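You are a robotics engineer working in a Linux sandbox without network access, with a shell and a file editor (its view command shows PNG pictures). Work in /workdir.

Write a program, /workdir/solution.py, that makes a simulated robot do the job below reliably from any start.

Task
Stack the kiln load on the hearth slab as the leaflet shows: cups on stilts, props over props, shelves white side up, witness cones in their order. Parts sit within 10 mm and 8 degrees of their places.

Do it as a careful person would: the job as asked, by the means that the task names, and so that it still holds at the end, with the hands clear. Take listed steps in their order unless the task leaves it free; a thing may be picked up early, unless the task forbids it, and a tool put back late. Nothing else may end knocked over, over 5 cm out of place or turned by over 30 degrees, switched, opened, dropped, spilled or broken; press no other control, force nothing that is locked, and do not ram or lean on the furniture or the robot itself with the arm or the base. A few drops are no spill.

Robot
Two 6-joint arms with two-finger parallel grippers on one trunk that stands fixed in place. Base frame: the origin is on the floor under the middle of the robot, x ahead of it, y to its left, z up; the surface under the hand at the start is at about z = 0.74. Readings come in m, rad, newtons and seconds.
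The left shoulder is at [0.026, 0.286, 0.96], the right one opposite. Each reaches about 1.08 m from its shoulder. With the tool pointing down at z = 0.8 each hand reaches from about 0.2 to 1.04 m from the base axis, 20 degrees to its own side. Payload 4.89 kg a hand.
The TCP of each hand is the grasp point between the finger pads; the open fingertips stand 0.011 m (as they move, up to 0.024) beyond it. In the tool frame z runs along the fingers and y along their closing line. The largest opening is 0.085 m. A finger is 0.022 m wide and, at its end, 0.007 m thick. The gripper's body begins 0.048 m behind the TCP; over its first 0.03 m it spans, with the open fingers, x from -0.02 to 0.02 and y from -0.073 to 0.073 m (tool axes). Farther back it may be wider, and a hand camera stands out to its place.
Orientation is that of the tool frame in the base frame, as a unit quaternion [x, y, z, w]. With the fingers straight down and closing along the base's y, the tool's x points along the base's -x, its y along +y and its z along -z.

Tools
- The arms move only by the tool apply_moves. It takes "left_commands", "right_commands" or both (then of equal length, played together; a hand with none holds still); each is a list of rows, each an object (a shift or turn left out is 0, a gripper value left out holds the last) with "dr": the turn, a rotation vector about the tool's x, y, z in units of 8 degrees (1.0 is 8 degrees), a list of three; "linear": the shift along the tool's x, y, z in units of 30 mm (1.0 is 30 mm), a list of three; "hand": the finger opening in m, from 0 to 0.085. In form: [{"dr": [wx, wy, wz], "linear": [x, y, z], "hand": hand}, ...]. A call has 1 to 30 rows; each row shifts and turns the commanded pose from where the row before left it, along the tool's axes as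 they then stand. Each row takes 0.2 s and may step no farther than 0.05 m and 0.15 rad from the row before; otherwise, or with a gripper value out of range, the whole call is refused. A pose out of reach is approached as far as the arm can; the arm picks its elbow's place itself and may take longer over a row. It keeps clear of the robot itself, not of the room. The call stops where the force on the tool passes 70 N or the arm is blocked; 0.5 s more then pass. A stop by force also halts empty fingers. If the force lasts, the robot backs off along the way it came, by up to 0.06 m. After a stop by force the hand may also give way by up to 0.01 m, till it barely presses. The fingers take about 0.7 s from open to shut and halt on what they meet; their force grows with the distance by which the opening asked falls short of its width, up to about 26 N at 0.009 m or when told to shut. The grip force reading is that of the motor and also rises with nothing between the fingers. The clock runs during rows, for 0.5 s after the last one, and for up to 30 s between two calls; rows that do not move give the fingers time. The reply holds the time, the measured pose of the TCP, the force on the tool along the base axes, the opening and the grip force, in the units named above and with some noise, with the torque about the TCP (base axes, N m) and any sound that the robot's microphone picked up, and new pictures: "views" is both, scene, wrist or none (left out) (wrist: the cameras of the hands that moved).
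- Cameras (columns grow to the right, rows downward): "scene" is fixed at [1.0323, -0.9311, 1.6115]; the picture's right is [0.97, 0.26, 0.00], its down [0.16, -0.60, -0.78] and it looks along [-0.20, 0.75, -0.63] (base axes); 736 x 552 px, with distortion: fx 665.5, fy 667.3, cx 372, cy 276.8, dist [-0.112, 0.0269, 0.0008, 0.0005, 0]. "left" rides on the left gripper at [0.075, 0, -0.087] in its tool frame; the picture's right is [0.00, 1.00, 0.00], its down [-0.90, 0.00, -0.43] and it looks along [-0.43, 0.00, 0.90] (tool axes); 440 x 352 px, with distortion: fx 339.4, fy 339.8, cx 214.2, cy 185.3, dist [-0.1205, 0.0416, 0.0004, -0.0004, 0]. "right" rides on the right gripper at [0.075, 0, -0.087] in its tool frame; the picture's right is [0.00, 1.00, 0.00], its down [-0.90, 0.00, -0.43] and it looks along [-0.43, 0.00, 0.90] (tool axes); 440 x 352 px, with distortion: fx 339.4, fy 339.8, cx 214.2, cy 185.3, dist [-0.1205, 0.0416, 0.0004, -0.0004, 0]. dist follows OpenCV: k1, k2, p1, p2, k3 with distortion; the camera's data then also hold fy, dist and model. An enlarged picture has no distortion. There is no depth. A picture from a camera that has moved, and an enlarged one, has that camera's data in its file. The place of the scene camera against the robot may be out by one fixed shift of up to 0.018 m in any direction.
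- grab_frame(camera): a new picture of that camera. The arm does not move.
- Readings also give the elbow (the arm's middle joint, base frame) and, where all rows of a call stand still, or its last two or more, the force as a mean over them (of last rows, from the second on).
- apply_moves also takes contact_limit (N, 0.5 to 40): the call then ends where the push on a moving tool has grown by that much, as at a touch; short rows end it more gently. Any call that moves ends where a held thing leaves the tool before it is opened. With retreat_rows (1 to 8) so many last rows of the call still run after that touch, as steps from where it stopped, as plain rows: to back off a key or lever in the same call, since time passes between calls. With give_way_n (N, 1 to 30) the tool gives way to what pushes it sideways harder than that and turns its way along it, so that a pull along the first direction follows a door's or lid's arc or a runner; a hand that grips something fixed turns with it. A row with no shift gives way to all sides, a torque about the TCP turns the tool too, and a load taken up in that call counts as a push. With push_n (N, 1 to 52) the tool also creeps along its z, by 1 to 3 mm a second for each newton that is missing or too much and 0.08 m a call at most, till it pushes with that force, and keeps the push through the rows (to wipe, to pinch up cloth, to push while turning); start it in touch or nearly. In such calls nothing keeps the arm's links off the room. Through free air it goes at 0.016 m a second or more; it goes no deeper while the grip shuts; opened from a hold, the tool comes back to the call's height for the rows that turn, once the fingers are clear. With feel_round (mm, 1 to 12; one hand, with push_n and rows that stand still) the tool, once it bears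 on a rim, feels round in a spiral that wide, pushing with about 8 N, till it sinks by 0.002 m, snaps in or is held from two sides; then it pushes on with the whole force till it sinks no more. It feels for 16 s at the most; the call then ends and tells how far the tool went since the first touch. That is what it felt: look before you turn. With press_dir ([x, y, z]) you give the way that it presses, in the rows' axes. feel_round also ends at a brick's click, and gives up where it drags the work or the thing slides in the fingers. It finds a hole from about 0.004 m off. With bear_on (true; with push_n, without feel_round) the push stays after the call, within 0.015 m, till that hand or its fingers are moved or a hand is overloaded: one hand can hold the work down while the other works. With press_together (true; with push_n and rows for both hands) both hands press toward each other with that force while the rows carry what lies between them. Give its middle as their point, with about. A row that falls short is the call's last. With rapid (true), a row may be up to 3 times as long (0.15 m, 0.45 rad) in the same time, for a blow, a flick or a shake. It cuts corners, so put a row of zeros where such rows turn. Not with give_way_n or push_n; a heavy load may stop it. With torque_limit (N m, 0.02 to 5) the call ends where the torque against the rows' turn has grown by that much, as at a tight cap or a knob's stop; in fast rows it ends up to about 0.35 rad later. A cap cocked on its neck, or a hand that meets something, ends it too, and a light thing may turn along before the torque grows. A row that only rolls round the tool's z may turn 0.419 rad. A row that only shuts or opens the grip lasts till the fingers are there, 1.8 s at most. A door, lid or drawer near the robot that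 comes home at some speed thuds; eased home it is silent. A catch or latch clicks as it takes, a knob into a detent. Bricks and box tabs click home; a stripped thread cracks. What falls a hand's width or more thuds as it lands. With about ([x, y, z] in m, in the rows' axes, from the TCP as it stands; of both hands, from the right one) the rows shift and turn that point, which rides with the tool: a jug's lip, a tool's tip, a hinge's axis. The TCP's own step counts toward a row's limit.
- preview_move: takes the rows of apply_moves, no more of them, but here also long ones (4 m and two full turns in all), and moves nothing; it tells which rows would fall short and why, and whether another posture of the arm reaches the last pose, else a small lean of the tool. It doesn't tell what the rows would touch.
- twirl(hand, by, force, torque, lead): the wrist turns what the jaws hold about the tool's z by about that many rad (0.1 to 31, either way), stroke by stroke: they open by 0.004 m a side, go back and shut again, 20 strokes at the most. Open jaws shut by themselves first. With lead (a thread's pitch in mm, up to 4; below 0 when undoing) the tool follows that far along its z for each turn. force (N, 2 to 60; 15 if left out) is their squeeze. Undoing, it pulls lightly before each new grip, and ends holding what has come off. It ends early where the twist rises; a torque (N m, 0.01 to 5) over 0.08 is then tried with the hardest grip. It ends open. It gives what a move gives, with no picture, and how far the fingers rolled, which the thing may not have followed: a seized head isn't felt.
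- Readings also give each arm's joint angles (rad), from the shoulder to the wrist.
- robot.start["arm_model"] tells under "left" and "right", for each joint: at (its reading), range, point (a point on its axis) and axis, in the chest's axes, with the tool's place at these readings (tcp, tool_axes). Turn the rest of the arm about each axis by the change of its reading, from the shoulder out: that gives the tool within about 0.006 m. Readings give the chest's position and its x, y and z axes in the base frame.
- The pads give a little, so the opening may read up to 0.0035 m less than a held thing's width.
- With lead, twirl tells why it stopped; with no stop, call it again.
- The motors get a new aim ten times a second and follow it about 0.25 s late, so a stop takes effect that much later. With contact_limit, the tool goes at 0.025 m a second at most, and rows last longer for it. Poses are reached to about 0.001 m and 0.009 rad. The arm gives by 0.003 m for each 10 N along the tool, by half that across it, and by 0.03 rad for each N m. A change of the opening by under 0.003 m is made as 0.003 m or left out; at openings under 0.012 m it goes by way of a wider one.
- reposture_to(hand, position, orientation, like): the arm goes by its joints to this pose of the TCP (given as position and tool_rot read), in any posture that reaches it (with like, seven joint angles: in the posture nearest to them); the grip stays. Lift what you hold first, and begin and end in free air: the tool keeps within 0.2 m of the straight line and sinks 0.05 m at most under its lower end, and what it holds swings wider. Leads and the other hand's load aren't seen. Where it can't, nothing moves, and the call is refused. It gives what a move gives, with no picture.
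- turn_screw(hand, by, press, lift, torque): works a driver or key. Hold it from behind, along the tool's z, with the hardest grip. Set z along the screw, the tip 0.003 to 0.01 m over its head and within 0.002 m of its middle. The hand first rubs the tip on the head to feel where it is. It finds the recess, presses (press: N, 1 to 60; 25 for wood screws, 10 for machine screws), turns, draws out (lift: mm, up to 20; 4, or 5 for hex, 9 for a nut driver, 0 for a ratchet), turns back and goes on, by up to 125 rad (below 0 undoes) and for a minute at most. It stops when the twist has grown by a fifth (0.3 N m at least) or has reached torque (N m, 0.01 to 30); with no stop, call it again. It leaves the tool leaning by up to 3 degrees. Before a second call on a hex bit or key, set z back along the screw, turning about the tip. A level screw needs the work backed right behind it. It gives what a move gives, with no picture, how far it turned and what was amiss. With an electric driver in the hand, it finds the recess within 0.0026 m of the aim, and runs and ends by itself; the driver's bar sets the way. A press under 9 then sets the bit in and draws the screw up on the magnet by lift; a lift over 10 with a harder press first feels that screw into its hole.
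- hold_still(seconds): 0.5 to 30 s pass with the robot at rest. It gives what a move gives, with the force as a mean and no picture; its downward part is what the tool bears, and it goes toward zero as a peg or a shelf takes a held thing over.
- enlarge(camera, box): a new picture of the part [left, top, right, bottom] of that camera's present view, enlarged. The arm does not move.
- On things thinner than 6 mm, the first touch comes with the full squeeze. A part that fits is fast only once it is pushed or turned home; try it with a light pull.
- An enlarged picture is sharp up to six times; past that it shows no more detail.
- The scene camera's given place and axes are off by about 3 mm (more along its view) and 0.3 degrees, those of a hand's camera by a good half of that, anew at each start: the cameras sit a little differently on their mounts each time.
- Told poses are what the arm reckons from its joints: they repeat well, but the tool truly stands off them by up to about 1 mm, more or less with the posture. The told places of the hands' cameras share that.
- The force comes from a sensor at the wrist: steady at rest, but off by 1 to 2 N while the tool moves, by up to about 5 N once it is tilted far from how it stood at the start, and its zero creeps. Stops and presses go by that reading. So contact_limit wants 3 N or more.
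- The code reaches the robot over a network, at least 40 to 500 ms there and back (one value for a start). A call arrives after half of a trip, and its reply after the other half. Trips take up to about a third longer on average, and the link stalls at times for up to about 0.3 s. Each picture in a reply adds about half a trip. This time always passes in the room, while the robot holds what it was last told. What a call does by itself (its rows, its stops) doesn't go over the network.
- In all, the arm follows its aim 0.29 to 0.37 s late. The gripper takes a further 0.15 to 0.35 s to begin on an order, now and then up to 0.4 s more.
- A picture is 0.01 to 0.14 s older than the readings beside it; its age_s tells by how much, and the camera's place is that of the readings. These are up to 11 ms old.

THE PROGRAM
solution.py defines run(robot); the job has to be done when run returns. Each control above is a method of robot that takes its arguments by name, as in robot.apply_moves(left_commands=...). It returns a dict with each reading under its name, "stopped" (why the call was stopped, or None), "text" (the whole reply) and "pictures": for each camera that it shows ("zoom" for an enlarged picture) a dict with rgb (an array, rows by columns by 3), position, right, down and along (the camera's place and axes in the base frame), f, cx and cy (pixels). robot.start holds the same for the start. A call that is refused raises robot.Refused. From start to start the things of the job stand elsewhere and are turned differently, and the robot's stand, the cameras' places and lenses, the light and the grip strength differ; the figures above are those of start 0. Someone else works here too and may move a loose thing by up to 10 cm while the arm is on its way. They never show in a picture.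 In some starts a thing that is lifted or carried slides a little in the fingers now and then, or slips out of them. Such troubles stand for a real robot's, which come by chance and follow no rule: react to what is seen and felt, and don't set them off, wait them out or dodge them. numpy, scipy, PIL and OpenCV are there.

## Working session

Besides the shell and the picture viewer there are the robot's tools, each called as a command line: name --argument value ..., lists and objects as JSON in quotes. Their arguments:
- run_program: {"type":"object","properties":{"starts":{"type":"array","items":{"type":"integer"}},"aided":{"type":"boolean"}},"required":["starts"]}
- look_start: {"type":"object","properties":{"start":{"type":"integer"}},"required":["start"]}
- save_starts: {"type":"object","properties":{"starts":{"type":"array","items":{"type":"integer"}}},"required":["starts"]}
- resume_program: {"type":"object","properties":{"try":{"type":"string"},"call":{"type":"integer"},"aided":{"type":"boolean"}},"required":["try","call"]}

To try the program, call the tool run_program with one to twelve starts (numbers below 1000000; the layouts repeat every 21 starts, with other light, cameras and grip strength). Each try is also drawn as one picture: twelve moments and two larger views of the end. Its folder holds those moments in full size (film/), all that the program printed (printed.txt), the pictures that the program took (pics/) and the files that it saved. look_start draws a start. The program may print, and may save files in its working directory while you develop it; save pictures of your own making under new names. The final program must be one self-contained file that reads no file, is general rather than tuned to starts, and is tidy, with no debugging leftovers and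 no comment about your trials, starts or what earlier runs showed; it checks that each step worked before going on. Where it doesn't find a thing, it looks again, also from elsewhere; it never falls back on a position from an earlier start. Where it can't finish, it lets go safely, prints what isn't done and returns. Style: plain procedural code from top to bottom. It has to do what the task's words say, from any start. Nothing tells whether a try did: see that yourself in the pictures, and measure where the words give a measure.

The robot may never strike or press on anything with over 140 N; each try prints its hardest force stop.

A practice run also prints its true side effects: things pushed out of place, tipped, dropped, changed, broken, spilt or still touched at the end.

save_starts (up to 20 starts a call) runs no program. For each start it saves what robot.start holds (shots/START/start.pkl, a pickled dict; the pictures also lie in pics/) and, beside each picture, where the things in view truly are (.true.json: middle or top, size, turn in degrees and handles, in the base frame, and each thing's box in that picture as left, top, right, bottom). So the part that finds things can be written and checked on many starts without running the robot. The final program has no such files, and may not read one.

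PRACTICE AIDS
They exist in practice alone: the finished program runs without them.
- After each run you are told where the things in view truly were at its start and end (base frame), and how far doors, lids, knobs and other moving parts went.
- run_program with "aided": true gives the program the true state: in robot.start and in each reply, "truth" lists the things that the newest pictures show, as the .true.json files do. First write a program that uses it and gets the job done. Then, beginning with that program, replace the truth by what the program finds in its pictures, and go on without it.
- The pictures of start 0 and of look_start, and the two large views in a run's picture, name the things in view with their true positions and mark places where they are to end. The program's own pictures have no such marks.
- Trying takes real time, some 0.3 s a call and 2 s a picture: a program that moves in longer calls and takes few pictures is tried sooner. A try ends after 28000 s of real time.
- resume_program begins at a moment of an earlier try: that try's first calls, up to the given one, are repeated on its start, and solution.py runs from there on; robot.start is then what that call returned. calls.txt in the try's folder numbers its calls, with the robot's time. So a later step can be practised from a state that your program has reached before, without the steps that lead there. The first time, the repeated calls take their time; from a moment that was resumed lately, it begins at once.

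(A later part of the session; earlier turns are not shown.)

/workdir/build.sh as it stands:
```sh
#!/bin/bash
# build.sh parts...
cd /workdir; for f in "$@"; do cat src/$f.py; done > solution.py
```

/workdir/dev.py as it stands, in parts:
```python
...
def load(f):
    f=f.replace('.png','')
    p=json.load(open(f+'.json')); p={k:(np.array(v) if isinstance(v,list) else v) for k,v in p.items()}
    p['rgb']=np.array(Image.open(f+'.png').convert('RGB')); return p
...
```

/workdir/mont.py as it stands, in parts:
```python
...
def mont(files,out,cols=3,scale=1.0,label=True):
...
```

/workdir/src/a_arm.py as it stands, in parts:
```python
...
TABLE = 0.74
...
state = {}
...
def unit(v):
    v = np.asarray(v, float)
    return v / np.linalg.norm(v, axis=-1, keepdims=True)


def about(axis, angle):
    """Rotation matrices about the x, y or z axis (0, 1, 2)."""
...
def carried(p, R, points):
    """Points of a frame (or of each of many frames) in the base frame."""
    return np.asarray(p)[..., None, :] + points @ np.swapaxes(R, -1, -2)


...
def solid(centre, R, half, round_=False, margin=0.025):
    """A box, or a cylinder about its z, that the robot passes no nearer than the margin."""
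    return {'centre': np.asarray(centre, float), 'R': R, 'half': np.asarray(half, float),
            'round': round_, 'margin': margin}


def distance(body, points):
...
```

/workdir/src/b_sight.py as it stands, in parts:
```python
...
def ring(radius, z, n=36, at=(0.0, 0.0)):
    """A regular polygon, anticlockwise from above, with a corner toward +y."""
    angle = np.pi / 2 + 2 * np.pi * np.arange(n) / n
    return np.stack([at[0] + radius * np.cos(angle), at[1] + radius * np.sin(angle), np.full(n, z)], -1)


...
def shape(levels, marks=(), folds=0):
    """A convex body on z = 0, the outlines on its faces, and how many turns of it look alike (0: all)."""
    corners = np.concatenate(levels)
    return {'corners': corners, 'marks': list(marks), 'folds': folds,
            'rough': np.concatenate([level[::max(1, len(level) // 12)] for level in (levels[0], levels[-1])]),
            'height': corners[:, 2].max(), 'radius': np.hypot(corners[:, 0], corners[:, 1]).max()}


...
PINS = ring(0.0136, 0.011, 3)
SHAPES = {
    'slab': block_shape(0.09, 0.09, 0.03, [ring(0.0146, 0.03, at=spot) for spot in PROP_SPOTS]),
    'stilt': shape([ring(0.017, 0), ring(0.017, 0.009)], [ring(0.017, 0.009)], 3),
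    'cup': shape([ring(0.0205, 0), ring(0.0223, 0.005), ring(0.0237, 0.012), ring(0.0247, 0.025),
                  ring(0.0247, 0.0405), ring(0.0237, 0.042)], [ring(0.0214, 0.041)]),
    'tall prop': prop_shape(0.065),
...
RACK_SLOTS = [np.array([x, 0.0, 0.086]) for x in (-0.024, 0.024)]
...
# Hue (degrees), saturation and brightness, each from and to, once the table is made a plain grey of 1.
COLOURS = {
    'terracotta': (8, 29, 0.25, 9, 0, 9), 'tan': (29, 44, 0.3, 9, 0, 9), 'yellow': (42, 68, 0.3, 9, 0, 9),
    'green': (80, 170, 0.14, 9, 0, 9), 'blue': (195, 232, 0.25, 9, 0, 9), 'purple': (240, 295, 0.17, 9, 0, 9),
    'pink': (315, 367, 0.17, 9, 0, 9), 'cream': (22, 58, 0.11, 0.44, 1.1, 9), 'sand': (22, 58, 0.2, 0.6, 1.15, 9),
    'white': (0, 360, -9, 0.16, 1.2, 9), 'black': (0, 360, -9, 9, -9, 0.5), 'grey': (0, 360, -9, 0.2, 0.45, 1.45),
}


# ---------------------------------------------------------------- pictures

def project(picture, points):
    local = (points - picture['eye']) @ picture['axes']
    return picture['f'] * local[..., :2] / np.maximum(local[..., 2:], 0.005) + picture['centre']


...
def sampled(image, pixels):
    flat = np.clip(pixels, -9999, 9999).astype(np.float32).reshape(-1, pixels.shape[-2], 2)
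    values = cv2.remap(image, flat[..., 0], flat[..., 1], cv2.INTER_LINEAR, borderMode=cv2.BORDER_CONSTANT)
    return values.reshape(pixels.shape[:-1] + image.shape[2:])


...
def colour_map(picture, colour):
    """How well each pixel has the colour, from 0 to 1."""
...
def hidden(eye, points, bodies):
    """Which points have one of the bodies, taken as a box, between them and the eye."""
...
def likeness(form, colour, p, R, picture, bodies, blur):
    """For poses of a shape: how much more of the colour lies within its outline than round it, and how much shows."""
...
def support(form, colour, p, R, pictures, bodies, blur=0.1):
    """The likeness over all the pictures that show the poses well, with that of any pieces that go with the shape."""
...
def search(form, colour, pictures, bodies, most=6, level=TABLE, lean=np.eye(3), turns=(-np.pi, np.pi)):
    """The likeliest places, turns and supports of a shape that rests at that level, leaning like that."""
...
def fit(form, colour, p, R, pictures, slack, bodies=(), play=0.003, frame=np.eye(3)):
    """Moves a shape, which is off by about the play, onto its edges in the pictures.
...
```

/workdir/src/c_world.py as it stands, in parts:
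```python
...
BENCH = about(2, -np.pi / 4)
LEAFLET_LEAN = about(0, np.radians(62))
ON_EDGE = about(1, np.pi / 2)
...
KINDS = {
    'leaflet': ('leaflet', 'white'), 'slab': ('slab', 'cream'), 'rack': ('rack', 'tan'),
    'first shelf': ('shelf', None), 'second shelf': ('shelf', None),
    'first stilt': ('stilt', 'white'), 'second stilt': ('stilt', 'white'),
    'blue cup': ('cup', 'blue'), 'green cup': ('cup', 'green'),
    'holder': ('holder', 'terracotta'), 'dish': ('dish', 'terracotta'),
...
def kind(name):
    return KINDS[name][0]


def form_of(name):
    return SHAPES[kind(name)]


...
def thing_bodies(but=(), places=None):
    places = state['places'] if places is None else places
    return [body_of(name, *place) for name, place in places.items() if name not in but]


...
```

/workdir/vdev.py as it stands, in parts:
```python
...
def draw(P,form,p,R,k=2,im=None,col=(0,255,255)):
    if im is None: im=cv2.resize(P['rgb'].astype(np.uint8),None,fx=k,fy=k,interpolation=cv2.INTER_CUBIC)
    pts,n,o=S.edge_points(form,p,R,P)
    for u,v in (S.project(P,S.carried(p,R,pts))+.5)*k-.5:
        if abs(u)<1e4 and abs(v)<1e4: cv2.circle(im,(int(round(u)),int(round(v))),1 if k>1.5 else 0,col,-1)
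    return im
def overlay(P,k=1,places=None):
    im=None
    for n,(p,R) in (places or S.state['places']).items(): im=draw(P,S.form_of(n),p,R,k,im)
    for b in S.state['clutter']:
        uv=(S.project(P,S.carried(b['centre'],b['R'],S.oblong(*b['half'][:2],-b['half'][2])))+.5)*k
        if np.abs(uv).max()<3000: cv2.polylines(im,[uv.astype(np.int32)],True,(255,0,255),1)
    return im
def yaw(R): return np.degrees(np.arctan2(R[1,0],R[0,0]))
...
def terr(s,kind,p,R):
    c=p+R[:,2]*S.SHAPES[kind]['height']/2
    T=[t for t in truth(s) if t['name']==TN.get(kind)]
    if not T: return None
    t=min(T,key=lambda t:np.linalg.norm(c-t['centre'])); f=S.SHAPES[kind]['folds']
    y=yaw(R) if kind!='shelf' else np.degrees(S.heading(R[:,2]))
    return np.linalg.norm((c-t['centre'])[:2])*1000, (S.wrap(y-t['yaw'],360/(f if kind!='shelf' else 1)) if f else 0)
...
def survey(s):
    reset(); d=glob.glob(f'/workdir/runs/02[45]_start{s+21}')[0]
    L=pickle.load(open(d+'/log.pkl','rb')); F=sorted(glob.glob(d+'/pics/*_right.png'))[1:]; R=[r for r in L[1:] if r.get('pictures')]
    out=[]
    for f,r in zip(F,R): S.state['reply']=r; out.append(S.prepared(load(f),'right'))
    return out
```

```bash
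cd /workdir && python3 - <<'E'
s=open('src/b_sight.py').read()
a=s.index("COLOURS = {"); b=s.index("# ---------------------------------------------------------------- pictures")
s=s[:a]+'''COLOURS = {
    'terracotta': (8, 29, 0.25, 9, 0, 9), 'tan': (29, 44, 0.3, 9, 0, 9), 'yellow': (42, 68, 0.3, 9, 0, 9),
    'green': (80, 170, 0.14, 9, 0, 9), 'blue': (195, 232, 0.25, 9, 0, 9), 'purple': (240, 295, 0.17, 9, 0, 9),
    'pink': (315, 367, 0.17, 9, 0, 9), 'cream': (22, 58, 0.11, 0.44, 1.1, 9), 'sand': (22, 58, 0.2, 0.6, 1.15, 9),
    'white': (0, 360, -9, 0.16, 1.2, 9), 'paper': (0, 360, -9, 0.25, 1.2, 9), 'black': (0, 360, -9, 9, -9, 0.5),
    'grey': (0, 360, -9, 0.22, 0.45, 1.45),
}


'''+s[b:]
open('src/b_sight.py','w').write(s)
s=open('src/c_world.py').read()
s=s.replace("'leaflet': ('leaflet', 'white')","'leaflet': ('leaflet', 'paper')")
open('src/c_world.py','w').write(s)
E
cat > src/d_find.py <<'E'


# ---------------------------------------------------------------- finding the things

RESTING = np.array([0.01, 0.01, 0.001, 0.0, 0.0, 0.3])
SHELVES = ('first shelf', 'second shelf')


def turned_by_pins(p, R, pictures):
    """A stilt's axes, turned so that its pins lie on the dark spots."""
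    turns = R @ about(2, np.radians(np.arange(-60, 60, 2)))
    near = np.concatenate([PINS + offset for offset in ring(0.0008, 0, 4)])
    light = sum(sampled(picture['tones'], project(picture, carried(p, turns, near)))[..., 0].mean(1) * picture['f']
                for picture in pictures)
    return turns[light.argmin()]


def settled(name, p, R, pictures, bodies, play, slack=RESTING, every_turn=False):
    """The fit of a thing near that pose: its place, its axes, how sure it is (0 to 1) and how much of it shows."""
    form, colour = form_of(name), KINDS[name][1]
    turns = {'slab': (0, 90, 180, 270), 'holder': (0, 180), 'cone': (0, 20, 40, 60, 80, 100)}.get(kind(name), (0,))
    fits = [fit(form, colour, p, R @ about(2, np.radians(turn)), pictures, slack, bodies, play)
            for turn in (turns if every_turn else turns[:1])]
    p, R, quality, visible = max(fits, key=lambda found: found[2])
    if kind(name) == 'stilt':
        R = turned_by_pins(p, R, pictures)
    if colour:
        quality *= np.clip(support(form, colour, p[None], R[None], pictures, bodies)[0] / 0.45, 0, 1)
    return p, R, quality, visible


def sightings(name, pictures, bodies, play=0.004, **how):
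    """Places where a thing like this one shows, the surest first."""
    found = []
    for p, R, score in search(form_of(name), KINDS[name][1], pictures, bodies, **how):
        p, R, quality, _ = settled(name, p, R, pictures, bodies, play, every_turn=True)
        found.append((quality * (0.5 + score), p, R))
    return sorted(found, key=lambda sighting: -sighting[0])


def white_side_out(p, R, pictures, bodies):
    """A shelf's pose, turned over if need be so that its z leaves the white face."""
    patch = np.array([[x, y, 0] for x in (-0.06, -0.03, 0, 0.03, 0.06) for y in (-0.06, -0.03, 0, 0.03, 0.06)])
    over = (p + R[:, 2] * form_of(SHELVES[0])['height'], R @ about(0, np.pi))
    vote = 0.0
    for picture in pictures:
        for sign, (origin, axes) in ((1, (p, R)), (-1, over)):
            points = carried(origin, axes, patch)
            pixels = project(picture, points)
            facing = np.maximum(unit(points - picture['eye']) @ axes[:, 2] - 0.08, 0)
            shown = sampled(picture['free'], pixels) * ~hidden(picture['eye'], points, bodies)
            vote += sign * np.sum(facing * shown * np.sign(sampled(picture['hsv'], pixels)[:, 1] - 0.33))
    return (p, R) if vote >= 0 else over


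def find_shelves(pictures):
    places = state['places']
    for p, R, score in search(SHAPES['rack'], 'tan', pictures, thing_bodies(), most=3):
        trial = dict(places, rack=(p, R))
        trial.update({name: (p + R @ (slot - [0.0045, 0, 0]), R @ ON_EDGE) for name, slot in zip(SHELVES, RACK_SLOTS)})
        qualities = []
        for play in (0.014, 0.005):
            for name in SHELVES:
                *trial[name], quality, _ = fit(SHAPES['shelf'], None, *trial[name], pictures,
                                               np.array([0.005, 0.02, 0.001, 0.002, 0.02, 0.03]),
                                               thing_bodies([name], trial), play, R)
                qualities.append(quality)
        if min(qualities[-2:]) > 0.5:
            for name in SHELVES:
                places[name] = white_side_out(*trial[name], pictures, thing_bodies([name], trial))
            middle = np.mean([body['centre'] for body in thing_bodies() if body['name'] in SHELVES], axis=0)
            places['rack'] = (np.array([middle[0], middle[1], TABLE]), R)
            return


def find_things(pictures):
    """Looks in the pictures for each thing whose place is not known, the large ones first."""
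    places = state['places']
    large = {'slab': {'most': 2, 'play': 0.006},
             'leaflet': {'most': 8, 'play': 0.015, 'lean': LEAFLET_LEAN, 'turns': (-1.4, -0.2)}}
    for name, how in large.items():
        if name not in places:
            for score, p, R in sightings(name, pictures, thing_bodies(), **how)[:1]:
                if score > 0.4:
                    places[name] = settled(name, p, R, pictures, thing_bodies(), 0.005)[:2]
    if 'rack' not in places:
        find_shelves(pictures)
    lost = [name for name in KINDS if name not in places and kind(name) not in ('slab', 'leaflet', 'rack', 'shelf')]
    found = [(*sighting, look) for look in dict.fromkeys(KINDS[name] for name in lost)
             for sighting in sightings(next(name for name in lost if KINDS[name] == look), pictures, thing_bodies())]
    for score, p, R, look in sorted(found, key=lambda sighting: -sighting[0]):
        name = next((name for name in lost if KINDS[name] == look and name not in places), None)
        middle = p + R[:, 2] * SHAPES[look[0]]['height'] / 2
        apart = min([distance(body, middle) for body in thing_bodies()] + [1])
        state.setdefault('scores', []).append((look, round(score, 2), name is not None and score > 0.3 and apart > 0.004))
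        if name and score > 0.3 and apart > 0.004:
            places[name] = (p, R)


def map_clutter(pictures):
    """Low boxes round whatever else lies on the table."""
    step = 0.003
    grid = np.stack(np.meshgrid(np.arange(0.13, 1.07, step), np.arange(0.13, 0.9, step), [TABLE + 0.004]), -1)[:, :, 0]
    points, bodies = grid @ BENCH.T, thing_bodies()
    views, bare = np.zeros(grid.shape[:2]), np.zeros(grid.shape[:2])
    for picture in pictures:
        pixels = project(picture, points)
        shown = (sampled(picture['free'], pixels) > 0) & ~hidden(picture['eye'], points, bodies)
        views += shown
        bare += shown * sampled(colour_map(picture, 'grey'), pixels)
    taken = (views > 0) & (bare < 0.25 * views)
    for body in bodies:
        taken &= distance(body, points) > 0.008
    taken = cv2.morphologyEx(taken.astype(np.uint8), cv2.MORPH_OPEN, np.ones((3, 3), np.uint8))
    state['clutter'] = []
    for outline in cv2.findContours(taken, cv2.RETR_EXTERNAL, cv2.CHAIN_APPROX_SIMPLE)[0]:
        middle, size, angle = cv2.minAreaRect(outline)
        if size[0] * size[1] * step ** 2 > 0.00015:
            centre = BENCH @ np.r_[grid[0, 0, :2] + step * np.array(middle), TABLE + 0.009]
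            half = np.r_[step * (np.array(size) + 1) / 2, 0.009]
            state['clutter'].append(solid(centre, BENCH @ about(2, np.radians(angle)), half, margin=0.02))
E
./build.sh a_arm b_sight c_world d_find z_t z_dev
cat > tmp/t1.py <<'E'
from vdev import *
import time
from multiprocessing import Pool
cv2.setNumThreads(1)
def one(s):
    P=survey(s); t=time.time(); S.state['scores']=[]
    S.find_things(P); S.map_clutter(P); pl=S.state['places']
    pickle.dump({k:S.state[k] for k in ('places','clutter')},open(f'tmp/world{s}.pkl','wb'))
    o='%2d %.0fs missing %s'%(s,time.time()-t,[n for n in S.KINDS if n not in pl])
    bad=[]
    for n,(p,R) in pl.items():
        e=terr(s,S.kind(n),p,R)
        if e and (e[0]>6 or abs(e[1])>10) and not (S.kind(n)=='cone' and e[0]>20) and not (S.kind(n)=='shelf' and e[0]<6): bad.append((n,np.round(e).tolist()))
    w=[round(float(pl[n][1][:,2]@S.unit(pl['slab'][0]-pl[n][0])),1) for n in S.SHELVES if n in pl]
    ok=[x for x in S.state['scores'] if x[2]]; no=[x for x in S.state['scores'] if not x[2]]
    f=lambda x:'%s %s %.2f'%(x[0][1],x[0][0],x[1])
    return o+' bad %s white %s weakest %s; false %s; clutter %d'%(bad,w,f(ok[-1]),f(no[0]),len(S.state['clutter']))
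with Pool(2) as p:
    for o in p.imap(one,range(21)): print(o)
E
OMP_NUM_THREADS=1 python3 -c "exec(open('tmp/t1.py').read())"
```

```text
 0 24s missing [] bad [] white [0.9, 1.0] weakest terracotta dish 0.97; false tan tall prop 0.84; clutter 10
 1 24s missing [] bad [] white [1.0, 1.0] weakest white stilt 1.01; false terracotta holder 0.62; clutter 6
 2 23s missing [] bad [('second short prop', [466.0, 0.0])] white [0.9, 1.0] weakest white stilt 0.98; false black short prop 0.92; clutter 7
 3 23s missing [] bad [] white [0.9, 0.9] weakest white stilt 0.91; false pink cone 0.73; clutter 10
 4 21s missing [] bad [] white [0.8, 0.8] weakest terracotta dish 0.94; false tan tall prop 0.87; clutter 6
 5 22s missing [] bad [('second stilt', [2.0, 24.0])] white [1.0, 0.9] weakest terracotta dish 0.78; false tan tall prop 0.82; clutter 6
 6 21s missing [] bad [] white [0.9, 0.9] weakest terracotta dish 0.88; false pink cone 0.88; clutter 8
 7 22s missing [] bad [('second stilt', [2.0, 59.0])] white [0.9, 0.9] weakest white stilt 0.85; false yellow cone 0.73; clutter 7
 8 20s missing ['leaflet'] bad [] white [1.0, 0.9] weakest terracotta dish 0.81; false yellow cone 0.67; clutter 13
 9 21s missing [] bad [] white [1.0, 1.0] weakest terracotta dish 0.92; false tan tall prop 0.80; clutter 10
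10 23s missing [] bad [] white [0.9, 0.8] weakest terracotta dish 0.97; false tan tall prop 0.81; clutter 8
11 20s missing ['leaflet'] bad [] white [0.9, 1.0] weakest white stilt 0.95; false pink cone 0.68; clutter 12
12 22s missing [] bad [] white [1.0, 1.0] weakest terracotta dish 1.02; false tan tall prop 0.83; clutter 8
13 21s missing [] bad [('slab', [6.0, -1.0]), ('yellow cone', [7.0, -2.0])] white [0.9, 1.0] weakest terracotta dish 0.83; false yellow cone 0.63; clutter 9
14 22s missing [] bad [] white [0.9, 1.0] weakest terracotta dish 0.99; false terracotta holder 0.68; clutter 9
15 22s missing [] bad [] white [0.9, 0.9] weakest terracotta dish 0.89; false purple cone 0.73; clutter 7
16 21s missing [] bad [] white [0.8, 0.9] weakest white stilt 0.95; false tan tall prop 0.85; clutter 7
17 22s missing [] bad [] white [0.9, 0.8] weakest terracotta dish 0.94; false pink cone 0.68; clutter 8
18 22s missing [] bad [] white [1.0, 0.9] weakest terracotta dish 0.94; false black short prop 0.81; clutter 4
19 22s missing ['leaflet'] bad [] white [1.0, 0.9] weakest white stilt 0.99; false purple cone 0.61; clutter 11
20 24s missing [] bad [('second stilt', [2.0, -57.0])] white [1.0, 0.9] weakest terracotta dish 0.94; false tan tall prop 0.82; clutter 7
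```

```bash
cd /workdir && cat > tmp/t3.py <<'E'
from vdev import *
from multiprocessing import Pool
cv2.setNumThreads(1)
def one(s):
    P=survey(s); W=pickle.load(open(f'tmp/world{s}.pkl','rb'))['places']
    if 'leaflet' not in W: return []
    S.state['places']={n:W[n] for n in ('slab','leaflet','rack')+S.SHELVES}
    B=S.thing_bodies(); out=[]
    for look in dict.fromkeys(v for v in S.KINDS.values() if v[0] not in ('slab','leaflet','rack','shelf')):
        name=next(n for n in S.KINDS if S.KINDS[n]==look); form=S.SHAPES[look[0]]
        for p,R,sc in S.search(form,look[1],P,B):
            p,R,q,_=S.fit(form,look[1],p,R,P,S.RESTING,B,.004)
            L=np.array([S.likeness(form,look[1],p[None],R[None],x,B,.1) for x in P])[...,0]
            w=L[:,1]**3; m=(L[:,0]*w).sum()/(w.sum()+.3); lo=np.min(np.where(L[:,1]>.8,L[:,0],1))
            d=min(np.linalg.norm(W[n][0]-p) for n in W if S.KINDS[n]==look)
            e=terr(s,look[0],p,R)
            true=d<.005 and (look[0] in('cone','dish') or e[0]<8) or (e and look[0] in('short prop','tall prop') and e[0]<6)
            if true or d>.03: out.append((look,bool(true),q,m,lo,w.sum(),s,p))
    return out
with Pool(2) as p: O=sum(p.map(one,range(21)),[])
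pickle.dump(O,open('tmp/O.pkl','wb'))
for look in dict.fromkeys(o[0] for o in O):
    T=np.array([o[2:6] for o in O if o[0]==look and o[1]]); F=np.array([o[2:6] for o in O if o[0]==look and not o[1]]+[[0,0,0,0]])
    k=np.argsort(-F[:,0]*F[:,1])[:2]
    print(look,len(T),'true min',T.min(0).round(2),'prod %.2f'%(T[:,0]*T[:,1]).min(),'| false',F[k].round(2).tolist())
E
OMP_NUM_THREADS=1 python3 -c "exec(open('tmp/t3.py').read())"
```

```text
('stilt', 'white') 36 true min [0.73 0.68 0.65 1.76] prod 0.50 | false [[0.41, 0.57, 0.64, 2.0], [0.4, 0.58, 0.66, 2.0]]
('cup', 'blue') 18 true min [0.83 0.82 0.94 1.44] prod 0.73 | false [[0.31, 0.4, 1.0, 0.73], [0.3, 0.41, 0.67, 0.85]]
('cup', 'green') 19 true min [0.6  0.76 0.9  1.19] prod 0.52 | false [[0.18, 0.15, 0.16, 3.01], [0.16, 0.15, 0.09, 2.43]]
('holder', 'terracotta') 18 true min [0.72 0.85 0.88 2.  ] prod 0.62 | false [[0.59, 0.51, 0.52, 2.23], [0.55, 0.49, 0.64, 1.0]]
('dish', 'terracotta') 18 true min [0.76 0.75 0.74 1.31] prod 0.60 | false [[0.36, 0.41, 0.56, 1.07], [0.32, 0.47, 0.43, 3.0]]
('tall prop', 'tan') 66 true min [0.64 0.69 0.69 1.15] prod 0.48 | false [[0.37, 0.5, 1.0, 1.69], [0.37, 0.48, 0.62, 1.05]]
('short prop', 'black') 63 true min [0.41 0.5  0.37 1.12] prod 0.20 | false [[0.44, 0.47, 0.52, 2.0], [0.57, 0.36, 0.46, 1.0]]
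('cone', 'yellow') 22 true min [0.51 0.68 0.57 2.  ] prod 0.36 | false [[0.51, 0.39, 0.19, 3.0], [0.54, 0.37, 0.33, 1.66]]
('cone', 'pink') 34 true min [0.46 0.63 0.29 1.14] prod 0.29 | false [[0.45, 0.33, -0.0, 5.0], [0.67, 0.21, 0.27, 1.0]]
('cone', 'purple') 29 true min [0.51 0.58 0.55 1.04] prod 0.31 | false [[0.46, 0.62, 0.65, 3.19], [0.54, 0.46, 0.27, 3.1]]
```

```bash
cd /workdir && cat > tmp/t3.py <<'E'
from vdev import *
ims=[]
for s,a,b,y in [(8,.55,.806,-45),(11,.554,.807,-47),(19,.606,.804,-45)]:
    P=survey(s); F=S.SHAPES['leaflet']
    p,R,q,v=S.fit(F,'paper',S.BENCH@[a,b,.872],S.about(2,np.radians(y))@S.LEAFLET_LEAN,P,np.array([.03,.03,.002,.01,.01,.2]),play=.015)
    print(s,p@S.BENCH,q,[S.support(F,'paper',p[None],R[None],P,[],bl).round(2) for bl in (.2,.1,.03)])
    print([( (p@S.BENCH).round(2).tolist(),round(yaw(R)),round(float(sc),2)) for p,R,sc in S.search(F,'paper',P,[],8,lean=S.LEAFLET_LEAN,turns=(-1.4,-.2))])
    ims.append(draw(P[3],F,p,R,1)); ims.append((S.colour_map(P[3],'paper')*255).astype(np.uint8))
P=survey(2); S.state.update(pickle.load(open('tmp/world2.pkl','rb')))
ims+= [overlay(P[5]),overlay(P[3])]
mont(ims,'tmp/m.png',4,.75)
E
python3 - < tmp/t3.py
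```

```text
8 [0.5497 0.8086 0.8717] 0.6995424764837506 [array([0.37]), array([0.41]), array([0.36])]
[([0.6, 0.73, 0.87], -13, 0.39), ([0.49, 0.68, 0.87], -53, 0.37), ([0.6, 0.88, 0.87], -83, 0.37), ([0.11, 0.91, 0.87], -97, 0.36), ([0.77, 0.89, 0.87], -9, 0.35), ([0.88, 1.01, 0.87], -41, 0.32), ([0.26, 1.0, 0.87], -27, 0.31), ([0.82, 0.78, 0.87], -57, 0.28)]
11 [0.5536 0.8069 0.8707] 0.841969064450767 [array([0.41]), array([0.36]), array([0.44])]
[([0.13, 0.9, 0.87], -100, 0.36), ([0.55, 0.77, 0.87], -35, 0.36), ([0.63, 0.9, 0.87], -39, 0.32), ([0.96, 1.01, 0.87], -18, 0.31), ([0.87, 0.94, 0.87], -18, 0.31), ([1.1, 0.84, 0.87], -21, 0.27), ([0.36, 0.82, 0.87], -48, 0.27), ([0.74, 0.79, 0.87], -33, 0.26)]
19 [0.6059 0.8038 0.8731] 0.8479270153463903 [array([0.32]), array([0.38]), array([0.44])]
[([0.66, 0.68, 0.87], -28, 0.39), ([0.7, 0.81, 0.87], -15, 0.32), ([0.93, 0.8, 0.87], -42, 0.31), ([0.54, 0.88, 0.87], -16, 0.31), ([0.96, 1.01, 0.87], -17, 0.28), ([0.68, 0.94, 0.87], -73, 0.27), ([0.85, 0.88, 0.87], -18, 0.27), ([0.24, 1.01, 0.87], -19, 0.26)]
```

View /workdir/tmp/m.png

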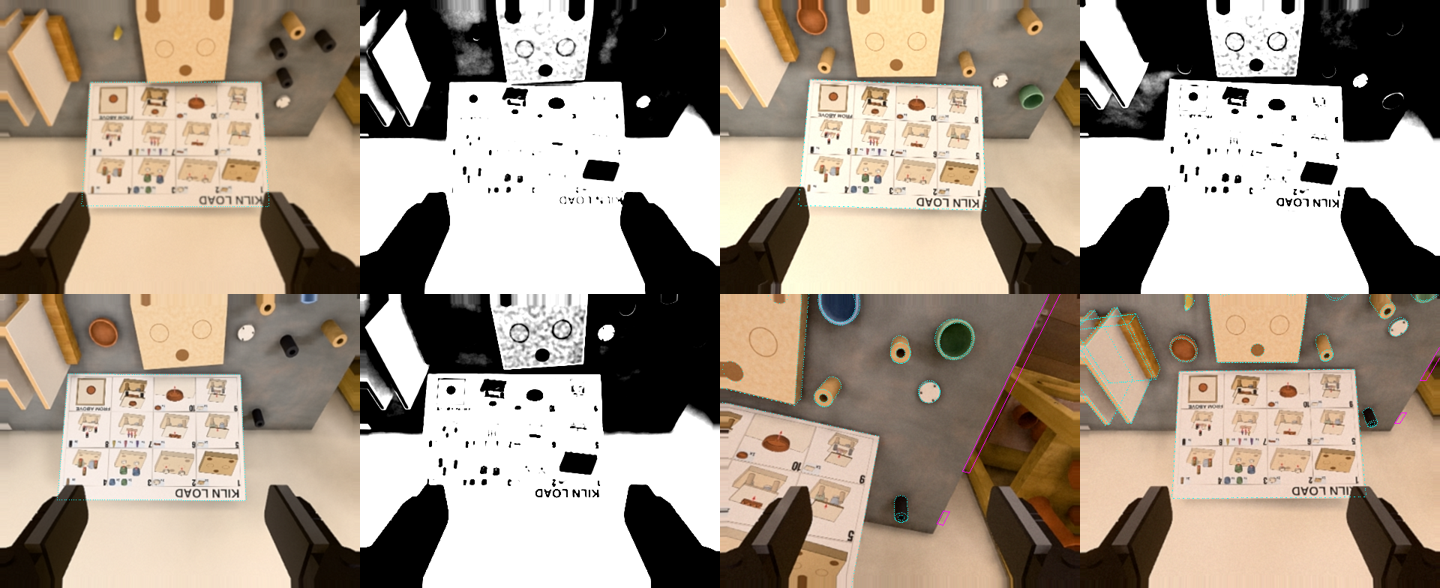

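```bash
cd /workdir; ls; wc -l src/*.py; cat src/a_arm.py
```

```text
base0.py
build.sh
calib.py
dev.py
fake.py
kin.py
mont.py
pics
runs
shots
solution.py
src
start0
tmp
vdev.py
  313 src/a_arm.py
  345 src/b_sight.py
   65 src/c_world.py
  121 src/d_find.py
   66 src/z_base.py
   25 src/z_dev.py
   39 src/z_survey_test.py
   38 src/z_t.py
   40 src/z_t2.py
 1052 total
import cv2
import numpy as np
from scipy.spatial.transform import Rotation

UP = np.array([0.0, 0.0, 1.0])
TABLE = 0.74
HANDS = ('right', 'left')

# Everything that the program knows while it runs.
state = {}


# ---------------------------------------------------------------- geometry

def unit(v):
    v = np.asarray(v, float)
    return v / np.linalg.norm(v, axis=-1, keepdims=True)


def about(axis, angle):
    """Rotation matrices about the x, y or z axis (0, 1, 2)."""
    angle = np.asarray(angle, float)
    i, j = (axis + 1) % 3, (axis + 2) % 3
    R = np.zeros(angle.shape + (3, 3))
    R[..., axis, axis] = 1
    R[..., i, i] = R[..., j, j] = np.cos(angle)
    R[..., j, i], R[..., i, j] = np.sin(angle), -np.sin(angle)
    return R


def turn_vector(R):
    return Rotation.from_matrix(R).as_rotvec()


def turn_matrix(v):
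    return Rotation.from_rotvec(v).as_matrix()


def heading(v):
    return np.arctan2(v[..., 1], v[..., 0])


def wrap(angle, period=2 * np.pi):
    return (angle + period / 2) % period - period / 2


def pointing(yaw, tilt=0.0):
    """The tool with a level closing line, tilted from straight down toward the heading yaw."""
    return about(2, yaw) @ about(1, np.pi - np.asarray(tilt))


def carried(p, R, points):
    """Points of a frame (or of each of many frames) in the base frame."""
    return np.asarray(p)[..., None, :] + points @ np.swapaxes(R, -1, -2)


# ---------------------------------------------------------------- the arms

SHOULDER = np.array([0.06, -0.42, 0.96])
UPPER_ARM, FOREARM, SIDE_STEP, WRIST, HAND_LENGTH = 0.425, 0.392, 0.134, 0.100, 0.242
JOINT_RANGE = np.array([[-2.9, 2.9], [-1.6, 1.9], [0.2, 2.7], [-1.08, 4.68], [-2.88, 2.88], [-2.98, 2.98]])
CAMERA_PLACE = np.array([0.075, 0.0, -0.087])
CAMERA_LEAN = np.radians(25.4)
WIDEST = 0.085
BORDER = 20


def mirror(hand):
    return np.array([1.0, 1.0 if hand == 'right' else -1.0, 1.0])


def inverse(hand, p, R, flipped=False):
    """Joint angles for tool poses, and whether each is in reach. The left arm mirrors the right."""
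    m = mirror(hand)
    x, z = R[..., 0] * m, R[..., 2] * m
    w = p * m - HAND_LENGTH * z - SHOULDER
    pan = heading(w) - np.arcsin(np.clip(SIDE_STEP / np.hypot(w[..., 0], w[..., 1]), -1, 1))
    x, z, w = (np.einsum('...ji,...j->...i', about(2, pan), v) for v in (x, z, w))
    side = np.where(flipped, -1.0, 1.0)
    bend = side * np.arccos(np.clip(z[..., 1], -1, 1))
    pitch = np.arctan2(-side * z[..., 0], -side * z[..., 2])
    c, s = np.cos(pitch), np.sin(pitch)
    roll = np.arctan2(np.sin(bend) * x[..., 1] + np.cos(bend) * (s * x[..., 0] + c * x[..., 2]),
                      s * x[..., 2] - c * x[..., 0])
    out, up = w[..., 0] - WRIST * c, w[..., 2] + WRIST * s
    elbow = np.arccos(np.clip((out ** 2 + up ** 2 - UPPER_ARM ** 2 - FOREARM ** 2)
                              / (2 * UPPER_ARM * FOREARM), -1, 1))
    lift = np.arctan2(out, up) - np.arctan2(FOREARM * np.sin(elbow), UPPER_ARM + FOREARM * np.cos(elbow))
    wrist = wrap(lift + elbow - pitch - 1.8) + 1.8
    q = np.stack([pan, lift, elbow, wrist, bend, roll], -1)
    in_range = ((q >= JOINT_RANGE[:, 0]) & (q <= JOINT_RANGE[:, 1])).all(-1)
    return q, in_range & (np.abs(bend) > 0.2)


def forward(hand, q):
    """Tool position and axes for joint angles, and balls (centres, radii) that cover the arm."""
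    q = np.asarray(q, float)
    pan = about(2, q[..., 0])
    upper = pan @ about(1, q[..., 1])
    fore = upper @ about(1, q[..., 2])
    wrist = fore @ about(1, -q[..., 3])
    R = wrist @ about(0, -q[..., 4]) @ about(1, q[..., 5]) @ np.array([[-1, 0, 0], [0, 0, 1], [0, 1, 0.0]])
    side = pan[..., 1]
    elbow = SHOULDER + UPPER_ARM * upper[..., 2]
    first = elbow + FOREARM * fore[..., 2]
    second = first + SIDE_STEP * side
    third = second + WRIST * wrist[..., 0]
    balls = [(elbow + d * side, 0.07) for d in (0.0, 0.07, 0.15)]
    balls += [(elbow + 0.138 * side - d * upper[..., 2], 0.06) for d in (0.1, 0.2)]
    balls += [(elbow + 0.007 * side + d * fore[..., 2], 0.046) for d in np.arange(0.06, 0.37, 0.03)]
    balls += [(first + d * side, 0.052) for d in (-0.025, 0.02, 0.07)]
    balls += [(second + d * wrist[..., 0], 0.05) for d in (-0.025, 0.015, 0.055)]
    m = mirror(hand)
    return ((third + HAND_LENGTH * R[..., 2]) * m, R * m[:, None] * m,
            np.stack([b[0] for b in balls], -2) * m, np.array([b[1] for b in balls]))


def fingertip(width):
    """How far the fingertips stand beyond the TCP at this opening."""
    return np.sqrt(0.0575 ** 2 - (width / 2 - 0.0055) ** 2) - 0.033


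def gripper_balls(width):
    """Balls (x, y, z, radius; tool frame) that cover the hand. The first 42 are the fingers' ends."""
    tip, half = fingertip(width), width / 2
    balls = []
    for s in (-1, 1):
        balls += [(x, s * (half + 0.0035), tip - d, 0.0035)
                  for x in (-0.0078, 0, 0.0078) for d in (0.0032, 0.011, 0.019, 0.027, 0.034)]
        balls += [(x, s * (half + 0.008), tip - d, 0.006) for x in (-0.004, 0.004) for d in (0.012, 0.022, 0.033)]
    for s in (-1, 1):
        inner, root = np.array([half + 0.008, tip - 0.045]), np.array([0.013, -0.0775])
        outer, crank = np.array([half + 0.024, tip - 0.051]), np.array([0.055 + 0.19 * half, -0.064 - 0.5 * half])
        for share in (0, 0.3, 0.6):
            y, z = inner + share * (root - inner)
            balls += [(x, s * y, z, 0.009) for x in (-0.011, 0.011)]
        for share in (0, 0.33, 0.67, 1):
            y, z = outer + share * (crank - outer)
            balls += [(x, s * y, z, 0.01) for x in (-0.006, 0.006)]
        balls += [(0, s * 0.01, -0.068, 0.022), (0, s * 0.027, -0.088, 0.023)]
        balls += [(-0.044, s * 0.01, z, 0.018) for z in (-0.093, -0.115)]
    balls += [(0, 0, z, 0.044) for z in (-0.12, -0.145, -0.175)]
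    balls += [(0, 0, z, 0.049) for z in (-0.205, -0.24, -0.272)]
    balls += [(0.08, 0, -0.102, 0.027), (0.05, 0, -0.118, 0.014)]
    return np.array(balls)


# ---------------------------------------------------------------- keeping clear

def solid(centre, R, half, round_=False, margin=0.025):
    """A box, or a cylinder about its z, that the robot passes no nearer than the margin."""
    return {'centre': np.asarray(centre, float), 'R': R, 'half': np.asarray(half, float),
            'round': round_, 'margin': margin}


def distance(body, points):
    local = np.abs((points - body['centre']) @ body['R'])
    if body['round']:
        d = np.stack([np.hypot(local[..., 0], local[..., 1]), local[..., 2]], -1) - body['half'][1:]
    else:
        d = local - body['half']
    return np.sqrt((np.maximum(d, 0) ** 2).sum(-1)) + np.minimum(d.max(-1), 0)


def gaps(points, radii, bodies, enough=0.04):
    """For each set of balls, the smallest distance to each of the bodies (at most enough)."""
    least = np.full(points.shape[:-2] + (len(bodies),), enough)
    sets = points.reshape(-1, *points.shape[-2:])
    low, high = sets.min(0), sets.max(0)
    middle, spread = (low + high) / 2, np.linalg.norm(high - low, axis=-1) / 2 + radii
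    for k, body in enumerate(bodies):
        near = distance(body, middle) - spread < enough
        if near.any():
            least[..., k] = np.minimum(enough, (distance(body, points[..., near, :]) - radii[near]).min(-1))
    return least


def arm_balls(hand, q, tool):
    p, R, centres, radii = forward(hand, q)
    return np.concatenate([carried(p, R, tool[:, :3]), centres], -2), np.concatenate([tool[:, 3], radii])


def arm_gap(hand, q, tool, bodies):
    return gaps(*arm_balls(hand, q, tool), bodies).min(-1)


def other(hand):
    return HANDS[hand == HANDS[0]]


def other_arm(hand, q=None):
    """Coarse bodies for the arm that does not move."""
    ends = np.array([[0, y, z, 0.055] for y in (-0.035, 0.035) for z in (-0.02, -0.08)]
                    + [[0.05, 0, -0.1, 0.06]] + [[0, 0, z, 0.055] for z in (-0.15, -0.21, -0.27)])
    centres, radii = arm_balls(other(hand), joints(other(hand)) if q is None else q, ends)
    return [solid(c, np.eye(3), [r + 0.005] * 3, True) for c, r in zip(centres, radii)]


def between(a, b, step=0.012):
    """Joint angles on the way from a to b, about a step of the hand apart."""
    travel = np.abs(b - a) @ [0.9, 0.9, 0.6, 0.3, 0.25, 0.12]
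    return np.linspace(a, b, int(travel / step) + 2)


def shifted(hand, q, shift):
    p, R = forward(hand, q)[:2]
    return inverse(hand, p + shift, R, q[4] < 0)


def find_way(hand, start, goal, tool, bodies):
    """Joint angles to pass through: straight if that is free, else over the top or round.

    The way comes no nearer to a body than its margin, or than one of the way's ends already is.
    """
    ends = gaps(*arm_balls(hand, np.array([start, goal]), tool), bodies)
    if ends[1].min() <= 0:
        return None
    allowed = np.minimum([body['margin'] for body in bodies], ends.min(0) - 0.002)

    def free(a, b):
        return bool((gaps(*arm_balls(hand, between(a, b), tool), bodies) >= allowed).all())

    def detours(q):
        home = unit((SHOULDER * mirror(hand) - forward(hand, q)[0]) * [1, 1, 0])
        inward = mirror(hand) * [0, 1, 0]
        found = [(0.0, [])]
        for up, back, aside in ((0.03, 0, 0), (0.06, 0, 0), (0.1, 0, 0), (0.15, 0, 0), (0.22, 0, 0), (0.3, 0, 0),
                                (0.04, 0.05, 0), (0.1, 0.08, 0), (0, 0.1, 0), (0.03, 0.18, 0), (0.17, 0.15, 0),
                                (0.25, 0.25, 0), (0, 0, 0.06), (0.05, 0, 0.06), (0.12, 0, 0.08), (0.1, 0.1, 0.1)):
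            via, ok = shifted(hand, q, up * UP + back * home + aside * inward)
            if ok and np.abs(via - q).max() < 1.5 and free(q, via):
                found.append((up + back + aside, [via]))
        return found

    if free(start, goal):
        return [start, goal]
    outs, backs = detours(start), detours(goal)
    options = sorted(((a + b, [start] + out, back + [goal]) for a, out in outs for b, back in backs),
                     key=lambda option: option[0])
    for _, out, back in options[1:]:
        if free(out[-1], back[0]):
            return out + back
    chance = np.random.default_rng(0)
    for _ in range(300):
        _, out, back = options[chance.integers(len(options))]
        via = (out[-1] + back[0]) / 2 + chance.normal(0, 1, 6) * [0.2, 0.3, 0.3, 0.5, 0.3, 0.5]
        via = np.clip(via, JOINT_RANGE[:, 0], JOINT_RANGE[:, 1])
        if via[4] * goal[4] > 0.1 and free(out[-1], via) and free(via, back[0]):
            return out + [via] + back
    return None


# ---------------------------------------------------------------- moving

def noted(reply):
    state['reply'] = reply
    return reply


def reading(hand, name):
    return np.array(state['reply'][hand + '_' + name])


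def pose(hand):
    return reading(hand, 'position'), Rotation.from_quat(reading(hand, 'tool_rot')).as_matrix()


def joints(hand):
    return np.delete(reading(hand, 'joint angles'), 2)


def opening(hand):
    return float(np.clip(reading(hand, 'opening'), 0, WIDEST))


def rows_between(p, R, p1, R1, step=0.048, turn=0.145):
    w = turn_vector(R.T @ R1)
    n = int(max(np.linalg.norm(p1 - p) / step, np.linalg.norm(w) / turn)) + 1
    return [{'linear': list((R @ turn_matrix(w * i / n)).T @ (p1 - p) / n / 0.03),
             'dr': list(w / n / np.radians(8))} for i in range(n)]


def send(hand, rows, views=None, **options):
    """Plays the rows, in as many calls as it takes. A call that is stopped is the last."""
    for i in range(0, len(rows), 30):
        if views and i + 30 >= len(rows):
            options['views'] = views
        reply = noted(state['robot'].apply_moves(**{hand + '_commands': rows[i:i + 30]}, **options))
        if reply['stopped']:
            break
    return reply


def straight(hand, p, R=None, step=0.02, **options):
    now = pose(hand)
    return send(hand, rows_between(*now, p, now[1] if R is None else R, step), **options)


def follow(hand, way, pace=1.0, width=None, **options):
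    """Moves through the joint angles of a way, easing into each corner."""
    rows, (p, R) = [], pose(hand)
    for a, b in zip(way[:-1], way[1:]):
        points, axes = forward(hand, np.linspace(a, b, 21))[:2]
        length = 20 * np.linalg.norm(np.diff(points, axis=0), axis=1).max()
        turn = 20 * np.linalg.norm(turn_vector(np.swapaxes(axes[:-1], 1, 2) @ axes[1:]), axis=1).max()
        n = int(max(length / 0.044, turn / 0.135, np.abs(b - a).max() / 0.2) / pace) + 1
        shares = np.r_[0.35, np.arange(1, n), n - 0.35, n] / n if n > 1 else np.array([0.5, 1.0])
        for p1, R1 in zip(*forward(hand, a + shares[:, None] * (b - a))[:2]):
            rows += rows_between(p, R, p1, R1)
            p, R = p1, R1
    if width is not None:
        rows[0]['hand'] = width
    return send(hand, rows, **options)
```

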